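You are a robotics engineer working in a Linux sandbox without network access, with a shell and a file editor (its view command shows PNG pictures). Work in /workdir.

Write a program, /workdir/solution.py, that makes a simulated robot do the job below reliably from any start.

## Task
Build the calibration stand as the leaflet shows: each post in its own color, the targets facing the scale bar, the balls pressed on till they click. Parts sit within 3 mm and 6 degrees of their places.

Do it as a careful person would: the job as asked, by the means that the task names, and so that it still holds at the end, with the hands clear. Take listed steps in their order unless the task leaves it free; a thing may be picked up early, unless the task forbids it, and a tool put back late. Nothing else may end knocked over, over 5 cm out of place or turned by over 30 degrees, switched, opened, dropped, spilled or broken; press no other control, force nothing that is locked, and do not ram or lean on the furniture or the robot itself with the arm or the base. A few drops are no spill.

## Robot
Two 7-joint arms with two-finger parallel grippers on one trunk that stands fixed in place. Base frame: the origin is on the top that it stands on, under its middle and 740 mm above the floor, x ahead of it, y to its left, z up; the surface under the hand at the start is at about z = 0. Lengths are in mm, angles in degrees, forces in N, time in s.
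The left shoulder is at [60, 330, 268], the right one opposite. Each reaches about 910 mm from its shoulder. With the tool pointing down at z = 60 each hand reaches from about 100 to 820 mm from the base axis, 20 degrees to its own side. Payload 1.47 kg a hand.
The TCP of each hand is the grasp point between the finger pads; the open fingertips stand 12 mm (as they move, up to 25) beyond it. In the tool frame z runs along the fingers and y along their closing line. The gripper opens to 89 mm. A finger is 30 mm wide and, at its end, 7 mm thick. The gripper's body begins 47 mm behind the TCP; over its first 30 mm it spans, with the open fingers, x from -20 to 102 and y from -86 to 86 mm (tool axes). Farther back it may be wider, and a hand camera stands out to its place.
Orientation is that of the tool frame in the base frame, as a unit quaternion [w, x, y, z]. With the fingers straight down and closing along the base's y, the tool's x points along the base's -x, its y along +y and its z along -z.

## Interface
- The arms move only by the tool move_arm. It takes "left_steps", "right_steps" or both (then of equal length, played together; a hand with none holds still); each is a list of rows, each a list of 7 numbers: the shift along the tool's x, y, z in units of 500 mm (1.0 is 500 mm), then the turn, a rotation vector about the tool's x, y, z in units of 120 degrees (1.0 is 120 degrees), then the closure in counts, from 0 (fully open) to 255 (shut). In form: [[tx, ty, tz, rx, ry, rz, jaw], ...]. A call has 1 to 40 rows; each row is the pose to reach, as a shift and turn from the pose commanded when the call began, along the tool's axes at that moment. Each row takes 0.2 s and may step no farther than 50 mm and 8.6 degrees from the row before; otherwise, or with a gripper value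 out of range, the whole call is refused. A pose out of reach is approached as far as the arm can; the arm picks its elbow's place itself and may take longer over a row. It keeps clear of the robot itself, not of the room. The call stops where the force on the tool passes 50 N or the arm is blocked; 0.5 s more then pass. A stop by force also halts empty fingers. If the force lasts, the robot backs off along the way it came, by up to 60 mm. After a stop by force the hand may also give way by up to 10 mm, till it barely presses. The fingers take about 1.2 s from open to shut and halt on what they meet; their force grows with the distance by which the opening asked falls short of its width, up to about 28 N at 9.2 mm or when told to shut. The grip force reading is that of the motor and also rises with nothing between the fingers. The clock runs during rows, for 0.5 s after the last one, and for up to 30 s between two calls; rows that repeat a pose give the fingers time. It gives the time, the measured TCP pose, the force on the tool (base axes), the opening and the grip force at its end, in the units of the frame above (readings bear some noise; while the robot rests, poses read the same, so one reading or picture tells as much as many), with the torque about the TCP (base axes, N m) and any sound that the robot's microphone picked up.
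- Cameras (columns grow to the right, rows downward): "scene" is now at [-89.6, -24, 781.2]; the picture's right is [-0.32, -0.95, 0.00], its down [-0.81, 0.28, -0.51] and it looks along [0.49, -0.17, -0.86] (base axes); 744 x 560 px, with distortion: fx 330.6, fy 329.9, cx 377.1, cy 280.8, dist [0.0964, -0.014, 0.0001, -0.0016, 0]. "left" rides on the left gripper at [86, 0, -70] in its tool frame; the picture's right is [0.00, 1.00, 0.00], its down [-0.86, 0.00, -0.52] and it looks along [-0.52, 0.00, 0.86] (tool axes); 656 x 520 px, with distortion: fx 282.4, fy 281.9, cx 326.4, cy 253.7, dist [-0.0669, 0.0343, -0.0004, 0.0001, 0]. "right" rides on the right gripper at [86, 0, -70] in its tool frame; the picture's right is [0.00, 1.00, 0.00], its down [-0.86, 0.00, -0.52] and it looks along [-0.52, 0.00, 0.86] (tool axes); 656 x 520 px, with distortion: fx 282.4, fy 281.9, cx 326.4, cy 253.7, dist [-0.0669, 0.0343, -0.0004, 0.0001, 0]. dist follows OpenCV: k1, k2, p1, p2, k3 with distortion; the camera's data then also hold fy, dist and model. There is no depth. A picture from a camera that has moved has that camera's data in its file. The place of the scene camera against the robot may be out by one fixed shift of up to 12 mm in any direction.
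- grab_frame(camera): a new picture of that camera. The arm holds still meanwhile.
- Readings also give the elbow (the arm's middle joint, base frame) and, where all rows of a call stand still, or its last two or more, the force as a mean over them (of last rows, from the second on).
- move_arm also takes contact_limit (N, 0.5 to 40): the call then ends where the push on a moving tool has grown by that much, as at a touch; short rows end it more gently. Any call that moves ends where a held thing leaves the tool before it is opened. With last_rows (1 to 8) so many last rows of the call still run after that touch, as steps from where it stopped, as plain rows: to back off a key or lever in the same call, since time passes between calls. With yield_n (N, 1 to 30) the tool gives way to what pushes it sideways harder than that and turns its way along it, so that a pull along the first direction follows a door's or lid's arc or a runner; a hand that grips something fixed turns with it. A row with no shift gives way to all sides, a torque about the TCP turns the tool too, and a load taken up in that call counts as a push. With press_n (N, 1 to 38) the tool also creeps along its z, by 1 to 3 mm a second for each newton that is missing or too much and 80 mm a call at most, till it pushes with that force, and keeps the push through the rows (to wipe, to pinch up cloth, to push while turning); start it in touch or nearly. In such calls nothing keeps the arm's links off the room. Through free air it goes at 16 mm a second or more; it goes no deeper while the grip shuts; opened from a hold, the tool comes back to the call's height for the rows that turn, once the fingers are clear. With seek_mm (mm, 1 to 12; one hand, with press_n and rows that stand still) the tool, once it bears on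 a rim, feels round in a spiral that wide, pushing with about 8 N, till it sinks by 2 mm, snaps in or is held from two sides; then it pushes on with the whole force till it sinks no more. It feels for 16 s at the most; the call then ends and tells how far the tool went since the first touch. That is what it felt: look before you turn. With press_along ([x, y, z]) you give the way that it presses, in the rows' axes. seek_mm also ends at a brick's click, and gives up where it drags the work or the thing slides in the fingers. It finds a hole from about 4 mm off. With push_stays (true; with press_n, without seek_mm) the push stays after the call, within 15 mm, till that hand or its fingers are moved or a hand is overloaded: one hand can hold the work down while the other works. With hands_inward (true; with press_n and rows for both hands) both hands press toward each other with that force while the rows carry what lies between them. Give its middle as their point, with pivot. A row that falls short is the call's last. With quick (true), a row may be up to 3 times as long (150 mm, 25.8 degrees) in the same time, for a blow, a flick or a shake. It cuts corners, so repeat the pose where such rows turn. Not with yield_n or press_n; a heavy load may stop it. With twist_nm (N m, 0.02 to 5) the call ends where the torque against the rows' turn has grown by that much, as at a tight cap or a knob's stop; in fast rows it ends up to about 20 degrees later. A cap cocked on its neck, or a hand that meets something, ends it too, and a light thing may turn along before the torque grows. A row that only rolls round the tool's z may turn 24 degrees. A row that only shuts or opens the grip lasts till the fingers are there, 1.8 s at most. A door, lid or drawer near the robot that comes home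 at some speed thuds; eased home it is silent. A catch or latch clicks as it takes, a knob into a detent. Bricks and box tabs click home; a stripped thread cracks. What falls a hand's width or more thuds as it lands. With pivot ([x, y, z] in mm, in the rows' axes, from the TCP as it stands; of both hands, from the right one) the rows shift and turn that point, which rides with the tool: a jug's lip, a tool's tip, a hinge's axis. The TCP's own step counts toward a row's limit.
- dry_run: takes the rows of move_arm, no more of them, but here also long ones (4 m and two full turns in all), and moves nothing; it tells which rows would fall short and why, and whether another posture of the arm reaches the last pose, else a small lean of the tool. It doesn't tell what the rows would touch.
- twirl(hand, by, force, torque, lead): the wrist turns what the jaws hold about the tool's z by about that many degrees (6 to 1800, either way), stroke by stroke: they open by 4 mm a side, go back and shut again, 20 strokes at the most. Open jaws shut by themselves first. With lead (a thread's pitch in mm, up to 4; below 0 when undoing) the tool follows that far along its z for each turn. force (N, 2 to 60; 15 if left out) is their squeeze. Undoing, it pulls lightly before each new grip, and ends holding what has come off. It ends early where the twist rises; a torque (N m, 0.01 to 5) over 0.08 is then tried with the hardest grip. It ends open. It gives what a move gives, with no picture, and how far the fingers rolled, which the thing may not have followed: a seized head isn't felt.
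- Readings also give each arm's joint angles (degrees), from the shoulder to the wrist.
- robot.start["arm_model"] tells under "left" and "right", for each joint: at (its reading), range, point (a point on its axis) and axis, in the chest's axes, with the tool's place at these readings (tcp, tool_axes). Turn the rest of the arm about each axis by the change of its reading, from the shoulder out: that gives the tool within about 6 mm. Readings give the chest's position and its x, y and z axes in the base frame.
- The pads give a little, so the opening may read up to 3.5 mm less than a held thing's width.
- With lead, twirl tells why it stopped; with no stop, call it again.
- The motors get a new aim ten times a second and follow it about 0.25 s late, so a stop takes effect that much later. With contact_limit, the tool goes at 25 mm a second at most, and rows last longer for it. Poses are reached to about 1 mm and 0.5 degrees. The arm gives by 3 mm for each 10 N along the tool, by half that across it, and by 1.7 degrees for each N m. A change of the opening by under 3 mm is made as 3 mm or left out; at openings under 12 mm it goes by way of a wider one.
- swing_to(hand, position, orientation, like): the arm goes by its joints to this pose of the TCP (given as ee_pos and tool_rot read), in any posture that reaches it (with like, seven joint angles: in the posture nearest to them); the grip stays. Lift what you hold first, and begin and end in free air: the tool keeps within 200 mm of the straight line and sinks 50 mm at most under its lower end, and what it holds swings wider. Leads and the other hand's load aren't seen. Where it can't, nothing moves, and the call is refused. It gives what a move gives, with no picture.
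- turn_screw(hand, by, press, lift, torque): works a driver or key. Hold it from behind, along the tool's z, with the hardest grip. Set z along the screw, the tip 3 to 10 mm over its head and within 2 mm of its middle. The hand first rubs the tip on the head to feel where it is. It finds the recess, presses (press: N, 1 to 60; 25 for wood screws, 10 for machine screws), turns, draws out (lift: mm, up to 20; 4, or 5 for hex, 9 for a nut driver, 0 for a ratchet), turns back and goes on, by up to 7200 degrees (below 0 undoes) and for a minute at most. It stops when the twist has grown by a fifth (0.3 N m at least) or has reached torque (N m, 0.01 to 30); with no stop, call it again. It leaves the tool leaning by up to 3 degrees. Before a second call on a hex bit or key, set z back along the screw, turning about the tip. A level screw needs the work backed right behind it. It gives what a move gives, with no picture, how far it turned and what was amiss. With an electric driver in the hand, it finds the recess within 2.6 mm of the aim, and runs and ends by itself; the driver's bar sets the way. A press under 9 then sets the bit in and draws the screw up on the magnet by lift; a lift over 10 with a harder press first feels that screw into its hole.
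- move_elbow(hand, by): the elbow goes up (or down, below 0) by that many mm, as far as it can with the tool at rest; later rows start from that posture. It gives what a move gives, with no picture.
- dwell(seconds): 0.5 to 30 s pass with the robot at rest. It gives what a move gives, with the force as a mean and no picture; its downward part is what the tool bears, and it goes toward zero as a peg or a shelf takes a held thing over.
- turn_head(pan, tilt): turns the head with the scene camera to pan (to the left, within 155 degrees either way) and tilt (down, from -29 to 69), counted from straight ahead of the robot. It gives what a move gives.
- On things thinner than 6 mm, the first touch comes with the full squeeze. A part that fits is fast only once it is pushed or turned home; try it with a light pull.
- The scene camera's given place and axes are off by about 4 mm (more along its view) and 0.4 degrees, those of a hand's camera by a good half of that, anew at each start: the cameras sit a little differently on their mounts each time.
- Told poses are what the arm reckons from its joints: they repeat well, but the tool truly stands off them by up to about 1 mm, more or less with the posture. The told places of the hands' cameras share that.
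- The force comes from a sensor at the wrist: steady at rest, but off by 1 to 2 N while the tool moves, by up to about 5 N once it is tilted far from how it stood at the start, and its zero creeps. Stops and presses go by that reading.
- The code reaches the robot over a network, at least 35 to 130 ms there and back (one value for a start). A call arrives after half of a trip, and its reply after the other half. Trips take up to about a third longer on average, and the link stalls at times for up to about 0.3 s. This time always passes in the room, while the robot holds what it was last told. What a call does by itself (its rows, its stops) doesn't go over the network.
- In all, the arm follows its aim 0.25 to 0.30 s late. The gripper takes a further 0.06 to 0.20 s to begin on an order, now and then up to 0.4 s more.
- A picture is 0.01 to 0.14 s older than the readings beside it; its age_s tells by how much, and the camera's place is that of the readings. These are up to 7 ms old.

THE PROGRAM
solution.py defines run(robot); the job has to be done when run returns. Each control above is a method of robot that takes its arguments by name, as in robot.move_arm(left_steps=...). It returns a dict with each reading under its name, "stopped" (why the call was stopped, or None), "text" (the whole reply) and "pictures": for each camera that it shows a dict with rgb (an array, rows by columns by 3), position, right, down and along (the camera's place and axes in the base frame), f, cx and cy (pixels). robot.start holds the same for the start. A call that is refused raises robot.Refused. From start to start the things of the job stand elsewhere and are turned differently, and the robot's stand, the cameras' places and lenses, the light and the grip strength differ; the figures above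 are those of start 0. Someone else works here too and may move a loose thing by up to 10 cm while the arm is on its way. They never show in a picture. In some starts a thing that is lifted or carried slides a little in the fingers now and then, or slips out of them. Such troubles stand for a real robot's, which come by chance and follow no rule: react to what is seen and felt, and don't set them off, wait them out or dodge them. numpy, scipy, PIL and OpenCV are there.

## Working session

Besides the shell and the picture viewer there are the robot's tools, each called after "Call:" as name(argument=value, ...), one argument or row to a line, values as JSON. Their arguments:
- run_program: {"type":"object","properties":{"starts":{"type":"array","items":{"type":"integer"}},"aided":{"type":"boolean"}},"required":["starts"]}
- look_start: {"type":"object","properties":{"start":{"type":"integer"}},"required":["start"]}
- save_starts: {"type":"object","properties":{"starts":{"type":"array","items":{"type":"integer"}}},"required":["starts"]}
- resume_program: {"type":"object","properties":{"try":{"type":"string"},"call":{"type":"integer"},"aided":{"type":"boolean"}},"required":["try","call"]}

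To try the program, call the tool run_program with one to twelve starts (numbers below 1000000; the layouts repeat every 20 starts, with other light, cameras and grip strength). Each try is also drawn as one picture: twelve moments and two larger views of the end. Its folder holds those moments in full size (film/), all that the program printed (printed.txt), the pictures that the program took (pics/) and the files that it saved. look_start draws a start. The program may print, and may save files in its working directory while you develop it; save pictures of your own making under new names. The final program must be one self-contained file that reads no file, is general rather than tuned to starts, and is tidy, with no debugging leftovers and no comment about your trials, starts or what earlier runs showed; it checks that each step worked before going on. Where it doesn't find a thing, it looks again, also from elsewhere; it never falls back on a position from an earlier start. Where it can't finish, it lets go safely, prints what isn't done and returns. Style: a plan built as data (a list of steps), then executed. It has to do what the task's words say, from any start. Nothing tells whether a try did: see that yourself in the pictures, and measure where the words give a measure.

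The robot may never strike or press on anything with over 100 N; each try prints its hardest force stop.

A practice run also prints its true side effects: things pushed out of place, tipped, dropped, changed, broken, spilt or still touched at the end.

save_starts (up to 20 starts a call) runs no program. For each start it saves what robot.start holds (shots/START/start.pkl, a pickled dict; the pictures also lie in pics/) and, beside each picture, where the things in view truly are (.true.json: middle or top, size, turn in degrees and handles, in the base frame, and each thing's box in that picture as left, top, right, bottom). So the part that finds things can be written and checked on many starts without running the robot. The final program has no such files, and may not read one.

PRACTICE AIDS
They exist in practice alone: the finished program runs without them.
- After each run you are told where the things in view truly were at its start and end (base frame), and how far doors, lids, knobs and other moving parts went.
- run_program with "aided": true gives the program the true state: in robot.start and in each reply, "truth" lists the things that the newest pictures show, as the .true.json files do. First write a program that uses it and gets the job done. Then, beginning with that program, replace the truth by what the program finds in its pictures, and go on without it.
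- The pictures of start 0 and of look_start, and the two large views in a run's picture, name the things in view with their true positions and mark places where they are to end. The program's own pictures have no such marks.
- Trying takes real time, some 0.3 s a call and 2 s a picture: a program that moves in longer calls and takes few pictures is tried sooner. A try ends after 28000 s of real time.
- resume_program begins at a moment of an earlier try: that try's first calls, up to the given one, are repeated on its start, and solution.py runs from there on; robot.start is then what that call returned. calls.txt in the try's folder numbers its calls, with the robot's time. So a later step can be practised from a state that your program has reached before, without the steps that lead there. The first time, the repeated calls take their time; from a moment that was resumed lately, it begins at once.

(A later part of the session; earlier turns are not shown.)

```bash
cd /workdir && cat src/70_build.py
```

```text
# ---------------------------------------------------------------- the job

SHIFT_TOLERANCE, TURN_TOLERANCE = 3.0, 6.0
# Enough for a ball's click; a much harder push would slide the fingers down over the ball.
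PRESS_FORCE = 26.0
MOST_TROUBLES, MOST_REPEATS = 40, 7


class Builder:
    """Works through the plan, and goes back over whatever has gone wrong."""

    def __init__(self, robot):
        self.robot, self.world = robot, World()
        self.arms = [Arm(robot, side, self.world) for side in ('left', 'right')]
        self.arms[0].other, self.arms[1].other = self.arms[::-1]
        self.scout = Scout(self.world, self.arms)
        self.carry, self.shunned = None, []

    # -- checks

    def sight(self, thing, views, spread, reaches=REACHES, **options):
        return fit(thing, views, self.world.solids(thing), spread, reaches, **options)

    def check_facing(self, part, match, views):
        """Makes sure that the pattern on a part is on the side where it is taken to be."""
        for pose in [] if part.kind in ROUND else part.lookalikes(match.pose)[1:]:
            twin = self.sight(part, views, np.ones(6), (1.5, 1), pose=pose)
            if twin.support > 1.15 * abs(match.support) + 25:
                raise part.lose(f'the {part.name} faces another way')

    def is_seated(self, step, part, pose):
        shift, turn = step.offset(part, pose, self.world.plate)
        return norm(shift) < SHIFT_TOLERANCE and turn < TURN_TOLERANCE * (2 if part.kind == 'ball' else 1)

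    def is_on_post(self, step, part):
        """Whether a part is a ball on top of the step's post, pressed home or not."""
        shift = step.offset(part, part.pose, self.world.plate)[0]
        return bool(step.onto and part.kind == 'ball' and norm(shift[:2]) < 15 and abs(shift[2]) < 5)

    def take_stock(self):
        """Ticks off the steps whose parts are in their places; a ball on top of a post vouches for that post."""
        capped = [step.onto for step in PLAN for part in self.world.parts if self.is_on_post(step, part)]
        for step in self.open_steps():
            part = self.candidates(step)[0]
            if step.part in capped or self.is_seated(step, part, part.pose) and (part.clicked or not step.onto):
                part.seated = step

    def verify(self, step, part, views):
        match = self.sight(part, views, (2, 2, 2, 2, 2, 2))
        if match.share < 0.55 or not self.is_seated(step, part, match.pose):
            raise part.lose(f"the {part.name} doesn't seem to sit right")
        self.check_facing(part, match, views)
        part.pose, part.seated = match.pose, step

    def final_check(self):
        """Looks the finished stand over; a ball that is in its place vouches for its post."""
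        plate = self.world.plate
        views = self.scout.look_round(plate.middle + 50 * Z, (300, 300, 300))
        self.sight_plate(views)
        for part in self.world.parts:
            if part.kind != 'post':
                self.verify(part.seated, part, views)

    def sight_plate(self, views):
        """Follows the plate, which lies loose and may have been pushed along a little."""
        plate, spread, reaches = self.world.plate, (3, 3, 0.3, 0.05, 0.05, 0.7), (4, 2.5, 1.5, 1)
        match = self.sight(plate, views, spread, reaches)
        if match.seen <= 60:
            return
        for jog in 5 * COMPASS if match.share < 0.7 else []:
            match = better(match, self.sight(plate, views, spread, reaches, pose=plate.pose.shifted(jog)))
        if match.share < 0.45:
            for part in self.world.parts:
                if part.seated:
                    part.lose()
            raise plate.lose('the plate has moved')
        self.world.move_plate(match.pose)

    def sight_load(self, carry, views):
        """Follows a part as it slides in the fingers; how far a post has sunk shows in its paint, not its outline."""
        arm, part, line = carry.arm, carry.part, carry.arm.pose.R[:, 1]
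        frame = Pose(arm.pose(carry.grasp.point), np.c_[unit(np.cross(line, -Z)), line, unit(line[2] * line - Z)])
        play = 3 if part.kind == 'ball' else 1
        spread = (1, 1, 3, play, 1.5 * play, play)
        match = self.sight(part, views, spread, frame=frame)
        if part.kind == 'post':
            evidence = Evidence(views[0], [s for s in self.world.solids(part) if s.paint != 'print'], FLOOR)
            sunk = max((part.pose.shifted(-depth * Z) for depth in range(0, 30, 2)),
                       key=lambda pose: evidence.gain(part.solids(pose))[0])
            match = better(match, self.sight(part, views, spread, pose=sunk, frame=frame))
        if match.share > 0.5:
            part.pose, arm.grip = match.pose, arm.pose.inverse() @ match.pose
        elif match.seen > 40 and match.share < 0.3:
            raise Trouble(f'the {part.name} has shifted in the fingers')

    def open_steps(self):
        return [step for step in PLAN if all(part.seated is not step for part in self.world.parts)]

    # -- handling

    def pick(self, carry):
        """Closes the fingers on a part, after a last look from just above it."""
        arm, part, grasp = carry.arm, carry.part, carry.grasp
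        grip = part.pose.inverse() @ grasp.tool
        self.carry, self.scout.views = carry, []
        self.shunned.append(grasp.tool)
        arm.set_opening(grasp.opening)
        arm.travel(arm.reach([grasp.tool.shifted(grasp.rise), grasp.tool], hand_beads(grasp.opening),
                             self.world.room(part))[0])
        views = [arm.picture()]
        match = self.sight(part, views, LEVEL)
        if match.seen > 25:
            if match.share < 0.5 or norm(match.pose(part.core) - part.middle) > 4:
                raise part.lose(f'the {part.name} is not where it was')
            self.check_facing(part, match, views)
            part.pose = match.pose
        tool = part.pose @ grip
        if not arm.can_slide(tool):
            raise Trouble(f'the {part.name} is out of reach this way')
        arm.slide(tool.shifted(0.7 * grasp.rise), contact_limit=12)
        if arm.slide(tool, 5, contact_limit=8)['stopped'] and norm(arm.pose.p - tool.p) > 2.5:
            raise part.lose(f'the fingers met something above the {part.name}')
        arm.set_opening(0)
        if abs(arm.opening - grasp.width + 1) > 4:
            raise part.lose(f'the fingers missed the {part.name}')
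        match = self.sight(part, [arm.picture()], (3, 3, 0.3, 0.3, 0.3, 4), (4, 2.5, 1.5, 1))
        part.pose = match.pose if match.share > 0.5 else part.pose
        arm.load, arm.grip, arm.held_opening = part, arm.pose.inverse() @ part.pose, arm.opening
        self.shunned.pop()

    def lift(self, carry):
        """Raises the held part; one that lies on the table is first drawn out from under whatever hangs over it."""
        arm, part = carry.arm, carry.part
        beads, solids = arm.beads(), self.world.solids(part) + HEAD_POLE + ARM_BASES
        part.clicked = False

        def ease(way):
            path = np.array([way / 2, way] + [way + height * Z for height in (8, 16, 24, 32)])
            return min(gap_to(solids, arm.pose(beads[:, :3]) + path[:, None], beads[:, 3]).min(), 0) - norm(way) / 20

        ways = [np.zeros(3)] + [length * way + Z for length in (20, 50, 100) for way in spin(Z, range(0, 360, 30)) @ X]
        way = max(ways, key=ease) if part.lowest() < 4 else ways[0]
        arm.slide(arm.pose.shifted(way + carry.grasp.rise), 10, via=[arm.pose.shifted(way)])

    def bring(self, carry, height):
        """Takes the held part to some height above its goal."""
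        arm = carry.arm
        tool = carry.goal @ arm.grip.inverse()
        arm.travel(arm.reach([tool.shifted(height * Z), tool])[0])

    def aim(self, step, carry):
        """Looks at the part in the fingers and at its seat, and gives the tool's pose that brings them together."""
        arm, part, views = carry.arm, carry.part, [carry.arm.picture()]
        self.sight_plate(views)
        self.sight_load(carry, views)
        goal = min(step.goals(self.world.plate), key=lambda goal: norm(goal.step_to(part.pose)[3:]))
        if part.kind in ROUND:
            goal = Pose(goal.p, onto(part.pose.R[:, 2], Z) @ part.pose.R)
        if step.onto:
            post = next(p for p in self.world.parts if p.name == step.onto)
            post.pose = self.world.plate.pose @ post.seated.seat
            match = self.sight(post, views, (0.7, 0.7, 0.3, 0.2, 0.2, 0.1), (5, 3, 2, 1), frame=post.pose)
            if match.seen > 25 and match.share < 0.4:
                raise post.lose(f'the {post.name} is not in its socket')
            post.pose = match.pose
            goal.p[:2] = post.pose(POST_LENGTHS[post.shape[0].paint] * Z)[:2]
        return goal @ arm.grip.inverse()

    def insert(self, step, carry):
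        """Lowers the held part onto its seat, feeling for the opening where it lands on a rim.

        One picture tells least about how far off a thing is, so later attempts aim a little farther and nearer.
        """
        arm = carry.arm
        for farther in (0, 2.2, -2.2):
            arm.slide(self.aim(step, carry).shifted((step.depth + 8) * Z), 8, contact_limit=6)
            tool = self.aim(step, carry).shifted(farther * unit(np.cross(arm.pose.R[:, 1], Z)))
            if not arm.can_slide(tool):
                raise Trouble(f"the {carry.part.name}'s seat is out of reach this way")
            beyond, via = tool.shifted((-5 if step.onto else -1.5) * Z), [tool.shifted((step.depth + 6) * Z)] * 2
            for _ in range(5):
                height = arm.pose.p[2]
                touched, via = arm.slide(beyond, 2.5, via, contact_limit=6)['stopped'], []
                note('insert' if height - tool.p[2] > step.depth + 4 else 'again', arm.pose.p - tool.p, arm.force)
                if arm.pose.p[2] - tool.p[2] < 2.5 or height - arm.pose.p[2] < 0.4:
                    break
            for options in ({}, {'seek_mm': 4}):
                if arm.pose.p[2] - tool.p[2] > 2.5 and not carry.part.clicked:
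                    arm.push(10, 10, **options)
                    note('seek' if options else 'plain', arm.pose.p - tool.p, arm.force)
            down = -4 < arm.pose.p[2] - tool.p[2] < 0.6 * step.depth
            if carry.part.clicked or down and (touched or not step.onto):
                carry.part.pose = tool @ arm.grip
                return
            arm.slide(Pose([*arm.pose.p[:2], tool.p[2] + step.depth + 40], arm.pose.R), 10)
        raise Trouble(f"the {carry.part.name} won't go in")

    def press(self, step, arm):
        """Presses the held ball home, then stands its post upright again."""
        arm.push(PRESS_FORCE, 10)
        note('press', arm.load.pose.p - (self.world.plate.pose @ step.seat).p, arm.force, arm.load.clicked)
        for _ in range(2):
            shift = ((self.world.plate.pose @ step.seat).p - arm.load.pose.p) * [1, 1, 0]
            arm.slide(arm.pose.shifted(shift), 3)
            note('centre', shift, arm.force)

    def release(self, carry):
        arm = carry.arm
        arm.load, self.scout.views = None, []
        arm.set_opening(carry.grasp.opening)
        arm.slide(arm.pose.shifted(HOVER * Z), 15)

    def lay_down(self, carry):
        """Lowers the held part onto the table at its goal, and sees whether it has stayed there."""
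        arm, part = carry.arm, carry.part
        self.bring(carry, HOVER)
        arm.slide((carry.goal @ arm.grip.inverse()).shifted(-Z), 4, contact_limit=5)
        self.release(carry)
        part.pose = self.world.settled(part, part.pose)
        match = self.sight(part, [arm.picture()], LEVEL)
        if match.share > 0.85 and match.seen > 100 and part.kind not in ROUND:
            part.pose = match.pose
        else:
            part.lose()

    def fit_part(self, step, carry, in_place):
        """Takes a part to its seat, presses it on if it is a ball, and checks it.

        A ball that is in place already is only pressed once more; if that too is silent, it was home before.
        """
        arm, part = carry.arm, carry.part
        note('carry', step.title, carry.arm.side, carry.grasp.tool, carry.goal @ carry.part.pose.inverse() @ carry.grasp.tool, round(carry.cost, 1))
        self.pick(carry)
        if not in_place:
            self.lift(carry)
            self.bring(carry, step.lift)
            self.insert(step, carry)
        if step.onto:
            self.press(step, arm)
            part.pose.p[2] = carry.goal.p[2]
        self.release(carry)
        part.clicked |= in_place
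        if step.onto and not part.clicked:
            raise part.lose(f'the ball on the {step.onto} has not clicked')
        views = [arm.picture()]
        self.sight_plate(views)
        self.verify(step, part, views)

    def candidates(self, step):
        """The loose parts that would do for a step, the nearest first."""
        seat = (self.world.plate.pose @ step.seat).p
        parts = [part for part in self.world.parts if part.name == step.part and not part.seated]
        return sorted(parts, key=lambda part: norm(part.pose.p - seat))

    def perform(self, steps):
        """One attempt at one of some steps whose order is free; if none can be done at once, it makes way for one."""
        plate, planner = self.world.plate, Planner(self.world, self.arms, self.shunned)
        for step in steps:
            parts = self.candidates(step)
            on_post = self.is_on_post(step, parts[0])
            carry = planner.carry(parts[:1] if on_post else parts, step.goals(plate), step.lift)
            if carry:
                return self.fit_part(step, carry, on_post)
        return self.make_way(steps[0], self.candidates(steps[0])[0], planner)

    # -- getting over trouble

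    def make_way(self, step, part, planner):
        """Lays a part down afresh, else pushes it free, else clears its neighbours away."""
        carry = planner.regrasp(step, part) or planner.removal(part)
        shove = not carry and planner.shove(part)
        carry = carry or not shove and planner.clearing(part)
        if carry:
            note('detour', carry.part, carry.arm.side, carry.grasp.tool, carry.goal @ carry.part.pose.inverse() @ carry.grasp.tool, f'{carry.part.name[:3]}{carry.cost:.0f}')
            self.pick(carry)
            self.lift(carry)
            self.lay_down(carry)
        elif shove:
            self.push_free(part, *shove)
        else:
            self.shunned = []
            raise part.lose(f'there is no way to take the {part.name}')

    def push_free(self, part, arm, start, end):
        """Pushes a part along gently with the shut fingertips."""
        note('shove', part, arm.side, start, end, '')
        self.shunned.append(start)
        self.scout.views = []
        arm.set_opening(0)
        arm.travel(arm.reach([start.shifted(HOVER * Z), start, end])[0])
        part.lose()
        if not arm.slide(start, 5, contact_limit=5)['stopped']:
            arm.slide(end, 5, contact_limit=5)
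        arm.slide(arm.pose.shifted(HOVER * Z), 15, via=[arm.pose.shifted(4 * unit(start.p - end.p))])

    def free_hands(self):
        """Leaves any held part at its goal or on the table, and draws the hands up."""
        self.scout.views = []
        for arm in self.arms:
            if arm.load and (self.carry.arrived or arm.load.clicked):
                arm.load.lose()
                self.release(self.carry)
            elif arm.load:
                self.put_aside(arm)
            elif arm.pose.p[2] < 280:
                arm.back_off()

    def put_aside(self, arm):
        """Lays the held part on a free spot that the arm can reach, near if possible."""
        part, grasp = arm.load, self.carry.grasp
        arm.slide(arm.pose.shifted(30 * Z), 10, contact_limit=15)
        held = Grasp(arm.pose, grasp.rise, grasp.point, grasp.width, grasp.opening, 0)
        for count in (4, 12):
            goals = sum(self.world.lay_downs(part, count), []) + self.world.drop_offs(part, 3, count)
            carry = Planner(self.world, self.arms).carry_by(arm, part, [held], goals, HOVER)
            if carry:
                return self.lay_down(carry)
        return self.let_go(arm)

    def let_go(self, arm):
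        """Lowers the held part onto whatever is under it, or aslant where the arm can't go straight down."""
        part, down = arm.load, -arm.pose.p[2] * Z
        ways = [down] + [down + length * way for length in (60, 150) for way in COMPASS]
        way = next((way for way in ways if arm.can_slide(arm.pose.shifted(way))), down)
        arm.slide(arm.pose.shifted(way), 6, contact_limit=5)
        self.release(self.carry)
        part.lose()

    def advance(self):
        """Does the next thing that is due; tells when the stand is built and checked."""
        if not self.scout.ready:
            self.scout.get_bearings()
        for thing in [self.world.plate] + self.world.parts:
            if thing.lost:
                self.scout.search(thing)
        self.take_stock()
        steps = self.open_steps()
        if steps:
            self.perform([step for step in steps if step.stage == steps[0].stage])
        else:
            self.final_check()
        return not steps

    def build(self):
        troubles, troubled = [], False
        for _ in range(len(PLAN) + 2 * MOST_TROUBLES):
            try:
                if troubled:
                    self.free_hands()
                troubled = False
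                if self.advance():
                    return True
            except (Trouble, self.robot.Refused) as trouble:
                print(f'Going back over it: {trouble}.')
                note('TROUBLE', trouble)
                troubles, troubled = troubles + [str(trouble)], True
                if len(troubles) == MOST_TROUBLES or troubles.count(str(trouble)) == MOST_REPEATS:
                    break
        return False

    def withdraw(self):
        for arm in self.arms:
            try:
                if arm.load:
                    self.let_go(arm)
                elif arm.pose.p[2] < 200:
                    arm.back_off()
                arm.park()
            except (Trouble, self.robot.Refused) as trouble:
                print(f'While withdrawing: {trouble}.')


def run(robot):
    builder = Builder(robot)
    checked = builder.build()
    builder.withdraw()
    for step in builder.open_steps():
        print(f'Not done: {step.title}.')
    print('The stand is built and checked.' if checked else 'The stand could not be checked as finished.')
```

```bash
cd /workdir && cat src/50_world.py src/65_look.py
```

```text
# ---------------------------------------------------------------- what stands where

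FLOOR = box((-2000, 2000), (-2000, 2000), (-100, 0), 'wood')
UNSEEN = box((230, 800), (-900, 900), (0, 275), 'wood')
# How far a thing may be off (shifts, then turns) when it rests on something level, and when it may lie anyhow.
LEVEL, ANYHOW = (6, 6, 0.3, 0.2, 0.2, 8), (6, 6, 6, 10, 10, 10)
GOOD_SHARE, IMPOSSIBLE = 0.75, 0.3


class World:
    """The things on the table, as last seen."""

    def __init__(self):
        self.leaflet, self.plate, self.rack, self.strip, *_ = self.fixtures = [
            Thing(name, name, shape) for name, shape in (
                ('leaflet', leaflet_shape()), ('plate', plate_shape()), ('rack', rack_shape()),
                ('peg strip', strip_shape()), ('case', case_shape()), ('lens', lens_shape()))]
        self.parts = [Thing('scale bar', 'bar', bar_shape())] + [Thing('ball', 'ball', ball_shape()) for _ in SOCKETS]
        self.parts += [Thing(f'{colour} post', 'post', post_shape(colour)) for colour in SOCKETS]
        self.parts += [Thing('target', 'target', target_shape()) for _ in SLOTS]
        self.things = self.fixtures + self.parts
        self.table, self.unseen = box((-50, 750), (-900, 900), (-40, 0), 'wood'), [UNSEEN]
        self.random = np.random.default_rng(0)

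    def solids(self, skip=None):
        return [s for t in self.things if t is not skip and not t.lost for s in t.solids()]

    def remembered(self, skip=None):
        """The solids of all things, with the lost ones where they were last."""
        return [s for t in self.things if t.pose and t is not skip for s in t.solids()]

    def room(self, skip=None):
        """All that an arm has to keep clear of, with a wall behind the table."""
        wall = box(self.table.pose.p[0] + self.table.half[0] + np.array([35, 200]), (-2000, 2000), (0, 2000), 'wood')
        return [FLOOR, wall] + self.unseen + self.remembered(skip)

    def floor_under(self, point):
        """The height of the table, or of the board that lies on it there."""
        for board, top in ((self.plate, SEAT_HEIGHT), (self.rack, RACK_TOP), (self.strip, RACK_TOP)):
            if not board.lost and (np.abs(board.pose.local(point))[:2] < board.shape[0].half[:2]).all():
                return top
        return 0.0

    def settled(self, thing, pose):
        """The nearest pose in which a thing lies still on what is under it."""
        middle, poses = pose(thing.core), []
        for up, height in RESTS.get(thing.kind, [(Z, 0)]):
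            if thing.kind in ROUND:
                up = spin(Z, heading(pose.R[2])) @ up
            rest = pose.swung(onto(pose.R @ up, Z), middle)
            poses.append(rest.shifted((height + self.floor_under(middle) * (thing.kind in RESTS) - rest.p[2]) * Z))
        return min(poses, key=lambda rest: norm(pose.step_to(rest) / [1, 1, 1, 4, 4, 4]))

    def slots_for(self, thing):
        """The holders and seats in which a thing may stand."""
        poses = [] if self.plate.lost else [self.plate.pose @ step.seat for step in PLAN if step.part == thing.name]
        holders = [] if self.rack.lost else {'post': POST_HOLDERS, 'target': TARGET_HOLDERS}.get(thing.kind, [])
        return poses + [self.rack.pose @ flat(0, 0, 0, yaw) @ flat(x, y, RACK_TOP)
                        for x, y in holders for yaw in (0, 180)]

    def face_rack(self):
        """The rack looks alike from both ends; the posts in it tell which end is which."""
        posts = [part.pose.p for part in self.parts if part.kind == 'post' and not part.lost]
        if posts and not self.rack.lost and np.median(self.rack.pose.local(posts)[:, 0]) < 0:
            self.rack.pose = self.rack.pose @ flat(0, 0, 0, 180)

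    def free_spots(self, part, count):
        """Places on the table with room all round, not far from a part and the plate."""
        grid = np.stack(np.meshgrid(np.arange(200, 560, 20), np.arange(-600, 601, 20), [10]), -1).reshape(-1, 3)
        space = np.minimum(distance_to(self.remembered(part) + HEAD_POLE, grid), distance_to(ARM_BASES, grid) - 45)
        cost = norm(grid - part.middle) + norm(grid - self.plate.middle) - 12 * np.minimum(space, 140)
        spots = []
        for spot in grid[np.argsort(cost)]:
            if (len(spots) < count and self.table.distance(spot - 40 * Z) < 1
                    and all(norm(spot - other) > 120 for other in spots)):
                spots.append(spot)
        return spots

    def lay_downs(self, part, count=4):
        """For each way in which a part can rest, its poses on some free spots of the table."""
        spots = self.free_spots(part, count)
        return [[Pose([*(spot - R @ part.core)[:2], height], R)
                 for spot in spots for R in spin(Z, np.arange(0, 360, 30)) @ onto(up, Z)]
                for up, height in RESTS[part.kind]]

    def drop_offs(self, part, height, count=4):
        """Poses of a part, tilted as it is, at some height over some free spots of the table."""
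        return [flat(*spot[:2], height - part.lowest(), yaw) @ part.pose.shifted(-part.middle * [1, 1, 0])
                for spot in self.free_spots(part, count) for yaw in range(0, 360, 30)]

    def move_plate(self, pose):
        """Moves the plate, and with it the parts that sit on it."""
        for part in self.parts:
            if part.seated:
                part.pose = pose @ self.plate.pose.inverse() @ part.pose
        self.plate.pose = pose

    def window(self, around=None, radius=0.0):
        """Limits in x and y: round a point, or of the whole table."""
        if around is None:
            return self.table.pose.p[:2, None] + np.outer(self.table.half[:2], (-1, 1))
        return around[:2, None] + np.array([-radius, radius])

    def refit(self, thing, views):
        """Fits a fixture anew, also from poses all round its own, since printed lines can pass for its edges."""
        hunt = Hunt(self, thing, [Evidence(view, self.solids(thing), self.table) for view in views])
        poses = [thing.pose] + [thing.pose.shifted(10 * way) for way in COMPASS]
        thing.pose = hunt.refine(poses, LEVEL, len(poses)).pose

    def leads(self, thing, views, around=None, radius=0.0):
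        """Poses in which some views hint at a lost thing, the likeliest first."""
        hunt = Hunt(self, thing, [Evidence(view, self.solids(), self.table) for view in views])
        poses = [pose for pose in hunt.guesses(self.window(around, radius), 12) if hunt.merit(pose) > 15]
        note('leads', thing, [view.number for view in views], *[(pose(thing.core).round(), round(hunt.merit(pose))) for pose in poses[:6]])
        return poses

    def find(self, things, views, around=None, radius=0.0):
        """Seeks things in some views, on the whole table or round a point; tells whether all were found."""
        for thing in things:
            thing.lost = True
        evidence = [Evidence(view, self.solids(), self.table) for view in views]
        for thing in things:
            match = Hunt(self, thing, evidence).best_match(self.window(around, radius))
            if match:
                thing.pose, thing.lost = match.pose, False
                note('found', thing, match)
                for item in evidence:
                    item.add(thing.solids())
        return not any(thing.lost for thing in things)


class Hunt:
    """The search for the pose of a thing that accounts best for what is odd in some views."""

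    def __init__(self, world, thing, evidence):
        self.world, self.thing, self.evidence = world, thing, evidence
        self.others, self.slots, self.loose = world.solids(thing), world.slots_for(thing), thing.kind in RESTS
        self.boards = [FLOOR] + [t.solids()[0] for t in world.fixtures if not t.lost]

    def gain(self, pose):
        return sum(item.gain(self.thing.solids(pose)) for item in self.evidence)

    def plausibility(self, pose):
        """High in a holder; lower lying still, then leaning, and lowest sunk into something or high in the air."""
        lean = min([angle(slot.R[:, 2], pose.R[:, 2]) for slot in self.slots if norm(slot.p - pose.p) < 3] + [90])
        if lean < 6:
            return 1.2 if lean < 1 else 1.1
        if not self.loose:
            return 1.0
        sunk = -gap_to(self.boards, *self.thing.spheres(pose))
        if sunk > 6 or self.thing.lowest(pose) > 50 and all(norm(slot.p - pose.p) > 25 for slot in self.slots):
            return IMPOSSIBLE
        if sunk > 3:
            return 0.5
        if norm(pose.step_to(self.world.settled(self.thing, pose))) < 2:
            return 1.0
        return 0.88 if gap_to(self.others, *self.thing.spheres(pose)) < 4 else 0.7

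    def merit(self, pose):
        return self.gain(pose)[0] * self.plausibility(pose)

    def worth(self, match):
        return (self.gain(match.pose)[0] + 2 * match.support) * self.plausibility(match.pose)

    def credit(self, match):
        """Between different places the outline counts for more, as a near view makes any patch look large."""
        return self.worth(match) * match.share ** 2

    def refine(self, poses, spread, count=1):
        """The best of the fits from the likeliest few of some poses."""
        matches = []
        for pose in sorted(poses, key=self.merit, reverse=True)[:count]:
            views = best_views([item.view for item in self.evidence], pose(self.thing.landmarks))
            matches.append(fit(self.thing, views, self.others, spread, pose=pose) if views else Match(pose))
        return max(matches, key=self.worth)

    def guesses(self, window, count):
        known = [pose for pose in self.slots + [self.thing.pose] if pose]
        poses = [pose for pose in known if (np.clip(pose.p[:2], *window.T) == pose.p[:2]).all()]
        for lean in (0, 0.6) if self.loose else (0,):
            poses += rough_poses(self.thing, self.evidence, window, self.world.random, count, lean)
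        return sorted(poses, key=self.merit, reverse=True)[:count]

    def examine(self, guess):
        """The best fit near a guess, whether the thing stands in a holder, lies still, or leans."""
        thing = self.thing
        if not self.loose:
            return self.refine(thing.lookalikes(guess), LEVEL, 2)
        guess = max(guess, self.refine([guess], ANYHOW).pose, key=self.merit)
        free = self.refine(thing.lookalikes(guess), ANYHOW, 2)
        near = [slot for slot in self.slots if norm(slot(thing.core) - free.pose(thing.core)) < 25]
        resting = [self.world.settled(thing, pose) for pose in thing.lookalikes(free.pose)]
        best = max(free, self.refine(near + resting, LEVEL, 3), key=self.worth)
        for _ in range(10):
            if best.share > GOOD_SHARE or best.seen < 20:
                break
            jogs = self.world.random.normal(size=(12, 6)) * ANYHOW
            trial = max((best.pose @ Pose(thing.core).nudged(jog) @ Pose(-thing.core) for jog in jogs), key=self.merit)
            best = max(best, self.refine(thing.lookalikes(trial), ANYHOW), key=self.worth)
        return best

    def best_match(self, window):
        matches = []
        for _ in range(2):
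            for guess in self.guesses(window, 4):
                if self.merit(guess) <= 0:
                    break
                match = self.examine(guess)
                balance, total = self.gain(match.pose)
                note('  candidate', self.thing, match, round(balance), round(balance / (total + 1), 2), self.plausibility(match.pose))
                if (match.share > 0.45 and match.seen > 20 and balance > 30 and match.share + balance / total > 0.85
                        and self.plausibility(match.pose) > IMPOSSIBLE):
                    matches.append(match)
                    if match.share > GOOD_SHARE and self.plausibility(match.pose) > 0.8:
                        return max(matches, key=self.credit)
        return max(matches, key=self.credit, default=None)


# ---------------------------------------------------------------- looking about

# Places of the right hand (x, y, z, yaw) from which its half of the table is seen; the left hand mirrors them.
SURVEY = [(330, -430, 400, -70), (330, -130, 400, 0), (430, -150, 420, 180), (430, -480, 420, 180)]
LOW_ZONE = box((-2000, 2000), (-2000, 2000), (0, 60), 'wood')


class Scout:
    """Takes the hands' cameras round the table and keeps the world up to date."""

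    def __init__(self, world, arms):
        self.world, self.arms = world, arms
        self.views, self.ready = [], False

    def look_from(self, arm, posture):
        arm.travel(posture)
        arm.set_opening(MAX_OPENING)
        self.views.append(arm.picture())
        return self.views[-1]

    def survey(self, turn=0):
        """Pictures of the whole table."""
        views = []
        for arm, (x, y, z, yaw) in itertools.product(self.arms, SURVEY):
            side = -np.sign(arm.chain.shoulder[1])
            posture = arm.reach([Pose((x, side * y, z), pointing(side * yaw + turn))], hand_beads(MAX_OPENING))[0]
            if posture is not None:
                views.append(self.look_from(arm, posture))
        return views

    def look_at(self, point, distance, arms, earlier=()):
        """A picture of a point from a side that differs from those of earlier views, or None."""
        beads, room, solids = hand_beads(MAX_OPENING), self.world.room() + [LOW_ZONE], self.world.solids() + HEAD_POLE
        solids = [s for s in solids if s.distance(point) > 25]
        for farther, arm in itertools.product((1, 1.35), arms):
            options = []
            for yaw, pitch in itertools.product(range(0, 360, 30), (15, 0, 28, -12)):
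                R = pointing(yaw, pitch)
                way = R @ spin(Y, -22) @ Z
                eye = point - farther * distance * way
                pose = Pose(eye - R @ arm.mount.p, R)
                novelty = min([angle(way, point - view.pose.p) for view in earlier] + [45])
                if (novelty < 15 or gap_to(room, pose(beads[:, :3]), beads[:, 3]) < 25
                        or cast(solids, eye, way[None])[1][0] < farther * distance - 10):
                    continue
                posture, cost = arm.reach([pose], beads)
                if posture is not None:
                    options.append((cost + abs(pitch - 15) / 12 - novelty / 6 + self.world.random.random(), posture))
            if options:
                return self.look_from(arm, min(options, key=lambda option: option[0])[1])
        return None

    def look_round(self, point, distances, arms=None):
        views = []
        for distance in distances:
            views += filter(None, [self.look_at(point, distance, arms or nearest_first(self.arms, point), views)])
        return views

    def calibrate(self, arm):
        """Works out how the hand's camera really sits, from views of the plate."""
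        plate = self.world.plate
        views = self.look_round(plate.middle, (300, 220, 220, 260), [arm])
        views += best_views([view for view in self.views if view.arm is arm and view not in views], plate.middle, 2)
        match = fit(plate, views, self.world.solids(plate), (5, 5, 0.01, 0.01, 0.01, 3), (8, 5, 3, 2, 1, 1),
                    calibrate=True)
        note('calibrate', arm.side, len(views), match, arm.camera_error)
        if match.share < 0.5:
            arm.camera_error = np.zeros(6)
            raise Trouble('the plate is not where it seemed to be')
        plate.pose = match.pose

    def get_bearings(self):
        """Finds the table and the fixtures, calibrates both cameras, and finds the parts."""
        world = self.world
        for arm in self.arms:
            arm.slide(arm.pose.shifted(max(0, 340 - arm.pose.p[2]) * Z), 40, contact_limit=15)
        self.views = []
        for turn in (0, 40, -40):
            self.survey(turn)
            world.table = find_table(self.views)
            world.find(world.fixtures, self.views)
            if not (world.plate.lost or world.leaflet.lost or world.rack.lost):
                break
        if world.plate.lost:
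            raise Trouble('the plate is nowhere to be seen')
        if not (world.leaflet.lost or world.rack.lost):
            world.unseen = [box((-60, 60), (-90, 90), (0, 150), 'wood').moved(world.rack.pose)]
        for arm in self.arms[::-1]:
            self.calibrate(arm)
        for thing in world.fixtures:
            views = [] if thing.lost or thing is world.plate else best_views(self.views, thing.middle)
            if views:
                world.refit(thing, views)
        world.find(world.parts, self.views)
        world.face_rack()
        for part in world.parts:
            if not part.lost:
                self.inspect(part)
        world.face_rack()
        world.unseen, self.ready = [], True

    def inspect(self, thing):
        """Has a close look at a thing from two sides; tells whether it is really there."""
        point = thing.middle
        close = [view for view in best_views(self.views, point, 4) if norm(view.pose.p - point) < 300]
        for _ in range(2):
            if max([angle(a.pose.p - point, b.pose.p - point) for a in close for b in close] + [0]) < 35:
                close += filter(None, [self.look_at(point, 200, nearest_first(self.arms, point), close)])
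        views = close if len(close) > 1 else best_views(self.views, point)
        return self.world.find([thing], views, point, max(40, 0.7 * thing.shape[0].half.max()))

    def leads(self, thing):
        """Hints at a lost thing: first from round where it was last seen, then from all over the table."""
        world = self.world
        last = thing.pose or (thing.kind in ('post', 'target') and world.rack.pose)
        if last:
            point = np.r_[last(thing.core)[:2], 20]
            yield world.leads(thing, self.look_round(point, (300, 300)), point, 260)
        for turn in (0, 40, -40):
            views = self.survey(turn)
            yield world.leads(thing, self.views[-2 * len(views):])

    def search(self, thing):
        """Finds a thing again, by a close look at each of the likeliest places."""
        last = thing.pose
        for poses in self.leads(thing):
            tried = []
            for pose in poses:
                if len(tried) < 2 and all(norm(pose(thing.core) - point) > 40 for point in tried):
                    thing.pose = pose
                    tried.append(thing.middle)
                    if self.inspect(thing):
                        return
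            thing.pose = last
        raise Trouble(f'the {thing.name} is nowhere to be seen')
```

```bash
cd /workdir && cat dev/spy.py && cat dev/sum.py && ls runs | wc -l && ls runs/024_start113 && sed -n 1,30p runs/024_start113/printed.txt | cut -c1-220
```

```text
import pickle,time,builtins,traceback,re
np.set_printoptions(precision=2,suppress=True,linewidth=200)
def show(a):
    if isinstance(a,Pose): return f'{a.p.round(1)} z{a.R[:,2]} yaw{heading(a.R[:,0]):.1f}'
    if isinstance(a,Match): return f'{show(a.pose)} seen {a.seen} share {a.share:.2f}'
    if isinstance(a,Thing): return f'{a.name}'
    if isinstance(a,View): return f'#{a.number}'
    return str(a)
def note(*a):
    with open('log.txt','a') as f:
        extra=''
        if a[0]=='sight': extra=f'  moved {(a[3].pose(a[1].core)-a[1].middle).round(1)} {turn_of(a[3].pose.R@a[1].pose.R.T).round(1)}'
        builtins.print(*[show(x) for x in a],extra,file=f)
def pose_t(p): return None if p is None else (p.p,p.R)
_read=Arm.read
def read(self,reply): self.force=np.array(reply[self.side+'_force']); return _read(self,reply)
Arm.read=read
_sight=Builder.sight
def sight(self,thing,views,spread,reaches=REACHES,**k):
    m=_sight(self,thing,views,spread,reaches,**k)
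    if 'pose' not in k: note('sight',thing,views[0],m)
    elif 'frame' in k and norm(k['pose'].p-thing.pose.p)>1: note('sunk',thing,views[0],round(norm(k['pose'].p-thing.pose.p)),m)
    return m
Builder.sight=sight
_picture=Arm.picture
def picture(self):
    v=_picture(self); v.number=self.robot.n
    d={k:x for k,x in v.__dict__.items() if k not in('fingers','tones')}; d['arm']=self.side; d['told']=pose_t(v.told); d['tool']=pose_t(v.tool); d['mount']=1
    d['jpg']=cv2.imencode('.png',d.pop('rgb'))[1]
    d['robot_range']=cv2.imencode('.png',np.clip(np.nan_to_num(v.robot_range.astype(np.float32)/4,posinf=255),0,255).astype(np.uint8))[1]; d['error']=self.camera_error.copy()
    d['world']=[(pose_t(t.pose),t.lost,t.seated and PLAN.index(t.seated)) for t in self.world.things]; d['load']=self.load and self.world.things.index(self.load); d['truth']=self.robot.truth
    d['table']=(self.world.table.pose.p,self.world.table.half); d['postures']=(self.posture,self.other.posture)
    note(f' [{v.number}] picture',self.side)
    if self.load and self.robot.truth:
        T=self.robot.truth; T=T['things'] if isinstance(T,dict) else T
        t=min(T,key=lambda t:norm(np.array(t['centre'])-self.load.middle)+1000*(self.load.name.split()[-1] not in t['name']))
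        note('   held truly',t['name'],self.pose.local(t['centre']),'tilt',t.get('tilt'),'yaw',t['yaw'])
    pickle.dump(d,open(f'view{v.number:03d}.pkl','wb')); return v
Arm.picture=picture
_find=World.find; FINDS=[]
def find(self,things,views,around=None,radius=0.0):
    rec=dict(things=[self.things.index(t) for t in things],views=[v.number for v in views],around=around,radius=radius,errors={v.arm.side:v.arm.camera_error.copy() for v in views},
             world=[(pose_t(t.pose),t.lost,t.seated and PLAN.index(t.seated)) for t in self.things],table=(self.table.pose.p,self.table.half))
    note(f'find {len(FINDS)}',things[0].name,rec['views'],around,radius); r=_find(self,things,views,around,radius)
    rec['result']=[None if t.lost else pose_t(t.pose) for t in things]; FINDS.append(rec); pickle.dump(FINDS,open('finds.pkl','wb')); return r
World.find=find
class Spy:
    def __init__(s,r): s.r=r; s.start=r.start; s.Refused=r.Refused; s.last=r.start; s.n=0; s.truth=r.start.get('truth'); s.seen={}
    def __getattr__(s,n):
        def f(**k):
            s.n+=1
            try: o=getattr(s.r,n)(**k)
            except s.r.Refused as e: note('REFUSED',n,e); raise
            h=k.get('hand') or ('left' if 'left_steps' in k else 'right' if 'right_steps' in k else None)
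            opts={a:b for a,b in k.items() if a in('contact_limit','press_n','seek_mm','yield_n')}
            if h and 'time' in o and n!='dry_run':
                rest=[l for l in o['text'].split('\n') if not re.match(r'(time|left|right|chest|head|stopped)',l)]
                note(f' [{s.n}] t{o["time"]:.0f}',n[:5],h[0],opts or '',o[h+'_ee_pos'],'F',o[h+'_force'],'op',o[h+'_opening'],
                     ('off%.0f'%np.abs(np.array(o[h+'_joint angles'])-k['like']).max()) if 'like' in k else '',*(['STOP:',re.sub(r'stopped in|\(.*hand\)|; the commanded.*','',o['stopped'])[:150]] if o['stopped'] else []),' | '.join(rest)[:300])
            elif 'heard' in o.get('text',''): note(f' [{s.n}]',n,[l for l in o['text'].split('\n') if 'heard' in l])
            if n=='dry_run' and 'short' in o['text']: note(' dry',o['text'][:300])
            if o.get('truth'): s.truth=o['truth']
            if 'time' in o: s.last=o
            return o
        return f
_run=run
def run(robot):
    t=time.time(); spy=Spy(robot)
    for side in ('left','right'):
        if side not in spy.start.setdefault('pictures',{}): spy.start['pictures'][side]=spy.grab_frame(camera=side)['pictures'][side]
    try: _run(spy)
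    except Exception: note(traceback.format_exc()); print(traceback.format_exc()[-600:])
import sys,glob,re
exec(open('/workdir/dev/lib.py').read())
# usage: sum.py NNN  -> initial finds against truth, troubles, odd insertions
for d in sorted(glob.glob(f'/workdir/runs/{sys.argv[1]}_*')):
    st=int(d.split('start')[1]); L=open(d+'/log.txt').read().split('\n'); out=[]
    n=int([re.search(r'\[(\d+)\] picture',l) for l in L[[i for i,l in enumerate(L) if l.startswith(('carry','detour','END'))][0]:] if 'picture' in l][0].group(1)) if any(l.startswith('carry') for l in L) else None
    if n:
        w=run_view(d.split('/')[-1],n).w; T=[true_pose(t) for t in truth(st) if true_pose(t)]
        for th in w.things:
            c=[p for nm,p in T if nm==th.name]
            if th.lost: out.append(th.name+' LOST')
            elif c and th.kind in RESTS:
                p=min(c,key=lambda p:norm(p.p-th.pose.p)); e=norm(p.p-th.pose.p); a=angle(p.R[:,2],th.pose.R[:,2])
                if 2.5<e<40 or (a>3 and e<40): out.append(f'{th.name} {e:.1f}/{a:.0f}')
    ins=[float(re.findall(r'-?[\d.]+',l.split(']')[0])[2]) for l in L if l.startswith('insert')]
    low=[l.split('#')[0][6:]+re.search(r'#\d+',l).group(0)+' '+re.search(r'share (\S+)',l).group(1) for l in L if l.startswith('sight') and float(re.search(r'share (\S+)',l).group(1))<.6]
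    print(st,'init',out,'ins',np.round(ins,1).tolist(),'low',low,'thud',sum('thud' in l for l in L),'refused',sum('REFUSED' in l for l in L),[l for l in L if l.startswith('END')][0][4:])
137
calls.txt
film
film.png
finds.pkl
log.txt
pics
printed.txt
solution.py
view008.pkl
view011.pkl
view014.pkl
view017.pkl
view022.pkl
view025.pkl
view028.pkl
view031.pkl
view034.pkl
view037.pkl
view040.pkl
view043.pkl
view050.pkl
view053.pkl
view056.pkl
view059.pkl
view065.pkl
view068.pkl
view071.pkl
view074.pkl
view080.pkl
view083.pkl
view086.pkl
view092.pkl
view097.pkl
view105.pkl
view107.pkl
view111.pkl
view119.pkl
view124.pkl
view131.pkl
view133.pkl
view137.pkl
view141.pkl
view146.pkl
view158.pkl
view161.pkl
view164.pkl
view168.pkl
view173.pkl
view183.pkl
view187.pkl
view192.pkl
view200.pkl
view203.pkl
view206.pkl
view211.pkl
view216.pkl
view240.pkl
view242.pkl
view246.pkl
view252.pkl
view257.pkl
view263.pkl
view265.pkl
view269.pkl
view273.pkl
view278.pkl
view289.pkl
view291.pkl
view295.pkl
view299.pkl
view304.pkl
view309.pkl
view311.pkl
view316.pkl
view321.pkl
view326.pkl
view332.pkl
view334.pkl
view341.pkl
view349.pkl
view354.pkl
view360.pkl
view362.pkl
view369.pkl
view373.pkl
view378.pkl
view385.pkl
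view387.pkl
view394.pkl
view402.pkl
view405.pkl
view408.pkl
Going back over it: the target slipped out of the fingers.
Going back over it: the target slipped out of the fingers.
The stand is built and checked.
```

```bash
cd /workdir && cat src/60_grasp.py
```

```text
# ---------------------------------------------------------------- choosing how to carry a part

PITCHES = (0, -12, 12, -24, 24, -35, 35, -45, 45, -56, 56)
EASY_CARRY, STEEPEST, SHOVE = 5.0, 60.0, 50.0


def holds(part):
    """Where a part can be held: the point, the closing axis (None if round), the width, the bite and a cost."""
    if part.kind == 'bar':
        return [((x, 0, 6), axis, width, 12, abs(x) / 25) for x in (0, -20, 20, -40, 40, -60, 60, -76, 76)
                for axis, width in ((Y, 24), (Z, 12))]
    if part.kind == 'target':
        across = [((0, 0, z), Y, 49.2, 14, abs(z - 52) / 3) for z in (52, 62, 40, 28)] + [((0, 0, 4), Y, 29.6, 8, 10)]
        faces = [((0, y, z), X, 6, 12, 6) for y, z in ((-16, 58), (16, 58), (-16, 30), (16, 30), (0, 8))]
        return across + [((0, 0, 52), X, 6, 14, 3), ((0, 0, 33.9), Z, 67.8, 12, 8)] + faces
    if part.kind == 'post':
        neck = 2 * part.core[2]
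        ends = [((0, 0, z), None, 14, 10, 7) for z in (2, neck - 2)]
        return [((0, 0, z), None, 14, 18, (neck - 18 - z) / 25) for z in np.arange(neck - 18, 10, -20)] + ends
    return [((0, 0, 0), None, 38, 13, 0)]


def closing_lines(part, axis):
    """Directions along which the fingers can close on a part, each with a cost."""
    if axis is not None:
        line = part.pose.R @ axis
        return [(line, 0), (-line, 0)] if abs(line[2]) < 0.75 else []
    axis, compass = part.pose.R[:, 2], np.arange(0, 360, 15)
    if abs(axis[2]) > 0.95:
        return [(line, 0) for line in unit(np.cross(axis, spin(Z, compass) @ X))]
    level = unit(np.cross(axis, Z))
    if part.kind == 'post':
        return [(spin(axis, roll) @ level * side, abs(roll) / 5) for roll in (0, -20, 20, -40, 40) for side in (-1, 1)]
    return [(line, 8 * abs(line @ axis) ** 0.5) for line in spin(Z, compass) @ level]


def lean_cost(degrees):
    return abs(degrees) / 20 + (degrees / 40) ** 2


def blindness(part, R):
    """The cost of tool axes from which the hand's camera would miss a target's face or a ball's collar."""
    if part.kind == 'ball':
        return 8 * (angle(R @ (X - Z), part.pose.R[:, 2]) < 28)
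    return 2 * (part.kind == 'target' and R[:, 0] @ part.pose.R[:, 0] > 0)


@dataclass(eq=False)
class Grasp:
    """A pose of the tool and the way up from it; point is where the part is pinched, in the tool's frame."""
    tool: Pose
    rise: np.ndarray
    point: np.ndarray
    width: float
    opening: float
    cost: float

    def fits(self, solids):
        """Whether the hand has room round a part, on its way in and when shut."""
        wide, shut = hand_beads(self.opening), hand_beads(self.width + 3)
        way = self.tool(wide[:, :3]) + np.array([0, 0.15, 0.3])[:, None, None] * self.rise
        return min(gap_to(solids, way, wide[:, 3]).min(), gap_to(solids, self.tool(shut[:, :3]), shut[:, 3])) > 0.5


def grasps(part, world):
    """Tool poses that close on a part from above, with the fingertips just clear of what it lies on."""
    for point, axis, width, bite, cost in holds(part):
        at, tip = part.pose(point), fingertip(width)
        floor = world.floor_under(at)
        for (line, toll), pitch in itertools.product(closing_lines(part, axis), PITCHES):
            down = unit(line[2] * line - Z)
            R = np.c_[np.cross(line, down), line, down] @ spin(Y, -pitch)
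            corner = np.array([15.5 * np.clip(pitch / 12, -1, 1), 0, tip])
            inward = np.array([0, 0, tip - bite]) - corner
            deepest = min((at[2] - floor - 1.7 - abs(line[2]) * (width / 2 + 11)) / (R @ inward)[2], 1)
            if deepest * (R @ inward)[2] < 1:
                continue
            deep, shallow = corner + deepest * inward, corner + 0.25 * inward
            manners = [(Z, 8, deep, 0), (Z, 4, deep, 1)]
            manners += [(-R[:, 2], 5, deep, 1)] * bool(angle(R[:, 2], -Z) > 18)
            manners += [(Z, 4, corner + 0.5 * inward, 3)] * bool(deepest > 0.6)
            manners += [(-R[:, 2], 6, shallow * [-1, 1, 1], 6)] * bool(abs(pitch) > 30 and at[2] - floor > 30)
            for way, play, contact, price in manners:
                yield Grasp(Pose(at - R @ contact, R), HOVER * way, contact, width, width + 2 * play,
                            cost + toll + price + lean_cost(pitch) + blindness(part, R))


def crowding(tool, rise, beads, room):
    """The cost of how near the hand comes to things on its way down to a pose."""
    centres = tool(beads[:, :3]) + np.array([0, 0.2, 0.45, 0.7, 1])[:, None, None] * rise
    near = [s for s in room if s.half.min() > 0.5 and s.distance(tool.p) < 260]
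    gaps = np.array([(s.distance(centres) - beads[:, 3]).min() for s in near])
    if gaps.min() < 0.8 or gap_to(HEAD_POLE, centres, beads[:, 3]).min() < 10:
        return np.inf
    return (np.maximum(0, 7 - gaps) ** 2).sum() / 12


@dataclass
class Carry:
    arm: Arm
    part: Thing
    grasp: Grasp
    goal: Pose
    cost: float

    @property
    def arrived(self):
        """Whether the part is down at its goal, where it may be fast."""
        shift = self.part.pose.p - self.goal.p
        return norm(shift[:2]) < 20 and shift[2] < 5


class Planner:
    """Chooses carries in the world as it stands now; tool poses near the shunned ones have failed before."""

    def __init__(self, world, arms, shunned=()):
        self.world, self.arms, self.shunned = world, arms, shunned
        self.crowded, self.strained = {}, {}

    def cost_at(self, arm, part, tool, opening, rise):
        """The cost of coming down to a pose; with no arm, only that of the crowding there."""
        key = (part, opening, *np.round(rise), *np.round(tool.p), *np.round(tool.R.ravel(), 2))
        if key not in self.crowded:
            self.crowded[key] = crowding(tool, rise, hand_beads(opening), self.world.room(part))
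        if arm and self.crowded[key] < np.inf and (arm, key) not in self.strained:
            self.strained[arm, key] = arm.reach([tool.shifted(rise), tool], hand_beads(opening),
                                                self.world.room(part))[1]
        return self.crowded[key] + self.strained.get((arm, key), 0)

    def options(self, part):
        return [grasp for grasp in grasps(part, self.world)
                if all(norm(tool.step_to(grasp.tool)) > 12 for tool in self.shunned)]

    def carry_by(self, arm, part, options, goals, lift):
        """The cheapest way for an arm to bring a part, by one of some grasps, lift mm above one of some goals."""
        pairs, axes, solids = [], np.array([goal.R for goal in goals]), part.solids()
        for grasp in options:
            grip = part.pose.inverse() @ grasp.tool
            leans = angle(axes @ grip.R[:, 2], -Z)
            pairs += [(grasp.cost + lean_cost(leans[i]), grasp, grip, goals[i])
                      for i in np.flatnonzero(leans < STEEPEST)]
        best, taking, effort = None, {}, len(self.strained)
        for cost, grasp, grip, goal in sorted(pairs, key=lambda pair: pair[0]):
            bound = best.cost if best else np.inf
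            if cost > 0.75 * bound - 0.3 or len(self.strained) - effort > (200 if best else 900):
                break
            if grasp not in taking:
                taking[grasp] = 0 if arm.load else (self.cost_at(arm, part, grasp.tool, grasp.opening, grasp.rise)
                                                    if grasp.fits(solids) else np.inf)
            cost += taking[grasp]
            if cost < bound:
                cost += self.cost_at(arm, part, goal @ grip, grasp.opening, lift * Z)
            if cost < bound:
                best = Carry(arm, part, grasp, goal, cost)
        return best

    def carry(self, parts, goals, lift):
        """A good carry of one of some parts to one of some goals, by either arm, or None."""
        best = None
        for part in parts:
            options = self.options(part)
            for arm in nearest_first(self.arms, (2 * part.middle + goals[0].p) / 3):
                carry = self.carry_by(arm, part, options, goals, lift)
                if carry and (not best or carry.cost < best.cost):
                    best = carry
                if best and best.cost < EASY_CARRY:
                    return best
        return best

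    def regrasp(self, step, part):
        """A carry that lays a part down so that it can be taken on to its seat."""
        for goals in self.world.lay_downs(part):
            for _ in range(4):
                carry = goals and self.carry([part], goals, HOVER)
                if not carry:
                    break
                was, part.pose = part.pose, carry.goal
                onward = self.carry([part], step.goals(self.world.plate), step.lift)
                part.pose = was
                if onward:
                    return carry
                goals = [goal for goal in goals if norm(goal.step_to(carry.goal)[3:]) > 35]
        return None

    def removal(self, part):
        """A carry that takes a part, as it lies, to a free spot; the fingers may keep it a little off the table."""
        carries = (self.carry([part], self.world.drop_offs(part, height), HOVER) for height in (0, 6, 14))
        return next(filter(None, carries), None)

    def clearing(self, part):
        """A carry that moves a loose neighbour out of a part's way."""
        neighbours = [other for other in self.world.parts if other is not part and not other.seated]
        gaps = {other: distance_to(other.solids(), part.middle + 40 * Z) for other in neighbours}
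        carries = (self.removal(other) for other in sorted(neighbours, key=gaps.get) if gaps[other] < 110)
        return next(filter(None, carries), None)

    def shove(self, part):
        """An arm, and the poses between which its shut fingertips push a part toward more room; or None."""
        hand, solids, others = hand_beads(0), part.solids(), self.world.solids(part) + HEAD_POLE + ARM_BASES
        centres, radii = part.spheres()
        options = []
        for yaw, aside in itertools.product(range(0, 360, 20), (0, -15, 15)):
            frame = flat(*part.middle[:2], 0, yaw) @ flat(0, aside)
            way, local = frame.R[:, 0], frame.local(centres)
            gaps = gap_to(others, centres + Z + np.multiply.outer((0, 8, 20, 35, SHOVE), way)[:, None], radii)
            inside = np.abs(local[:, 1]) < 7 + radii
            if gaps.min() < min(gaps[0], 0) - 1 or not inside.any():
                continue
            x, _, z = (local - np.outer(radii, X))[inside][(local[:, 0] - radii - local[:, 2] / 4)[inside].argmin()]
            room = min(distance_to(others, part.middle + SHOVE * way), 60)
            for turn, pitch, drop in itertools.product((90, -90, 0, 180), (0, -15, 15, -30, 30), (8, 4, 1.5)):
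                R = pointing(turn, pitch)
                tips = hand[hand[:, 2] > fingertip(0) - 12, :3] @ R.T
                tool = frame @ Pose((x - 4 - tips[:, 0].max(), -tips[:, 1].mean(), z - drop - tips[:, 2].min()), R)
                options.append((lean_cost(pitch) + (abs(aside) - drop) / 4 - room / 5, tool, way))
        for _, tool, way in sorted(options, key=lambda option: option[0]):
            path = [tool.shifted(share * SHOVE * way) for share in (0, 0.25, 0.5, 0.75, 1)]
            if (all(norm(other.step_to(tool)) > 12 for other in self.shunned)
                    and crowding(tool, HOVER * Z, hand, solids + [FLOOR]) < np.inf
                    and all(self.cost_at(None, part, pose, 0, HOVER * Z) < np.inf for pose in path)):
                for arm in nearest_first(self.arms, part.middle):
                    if arm.reach([tool.shifted(HOVER * Z), tool, path[-1]], hand)[0] is not None:
                        return arm, tool, path[-1]
        return None
```

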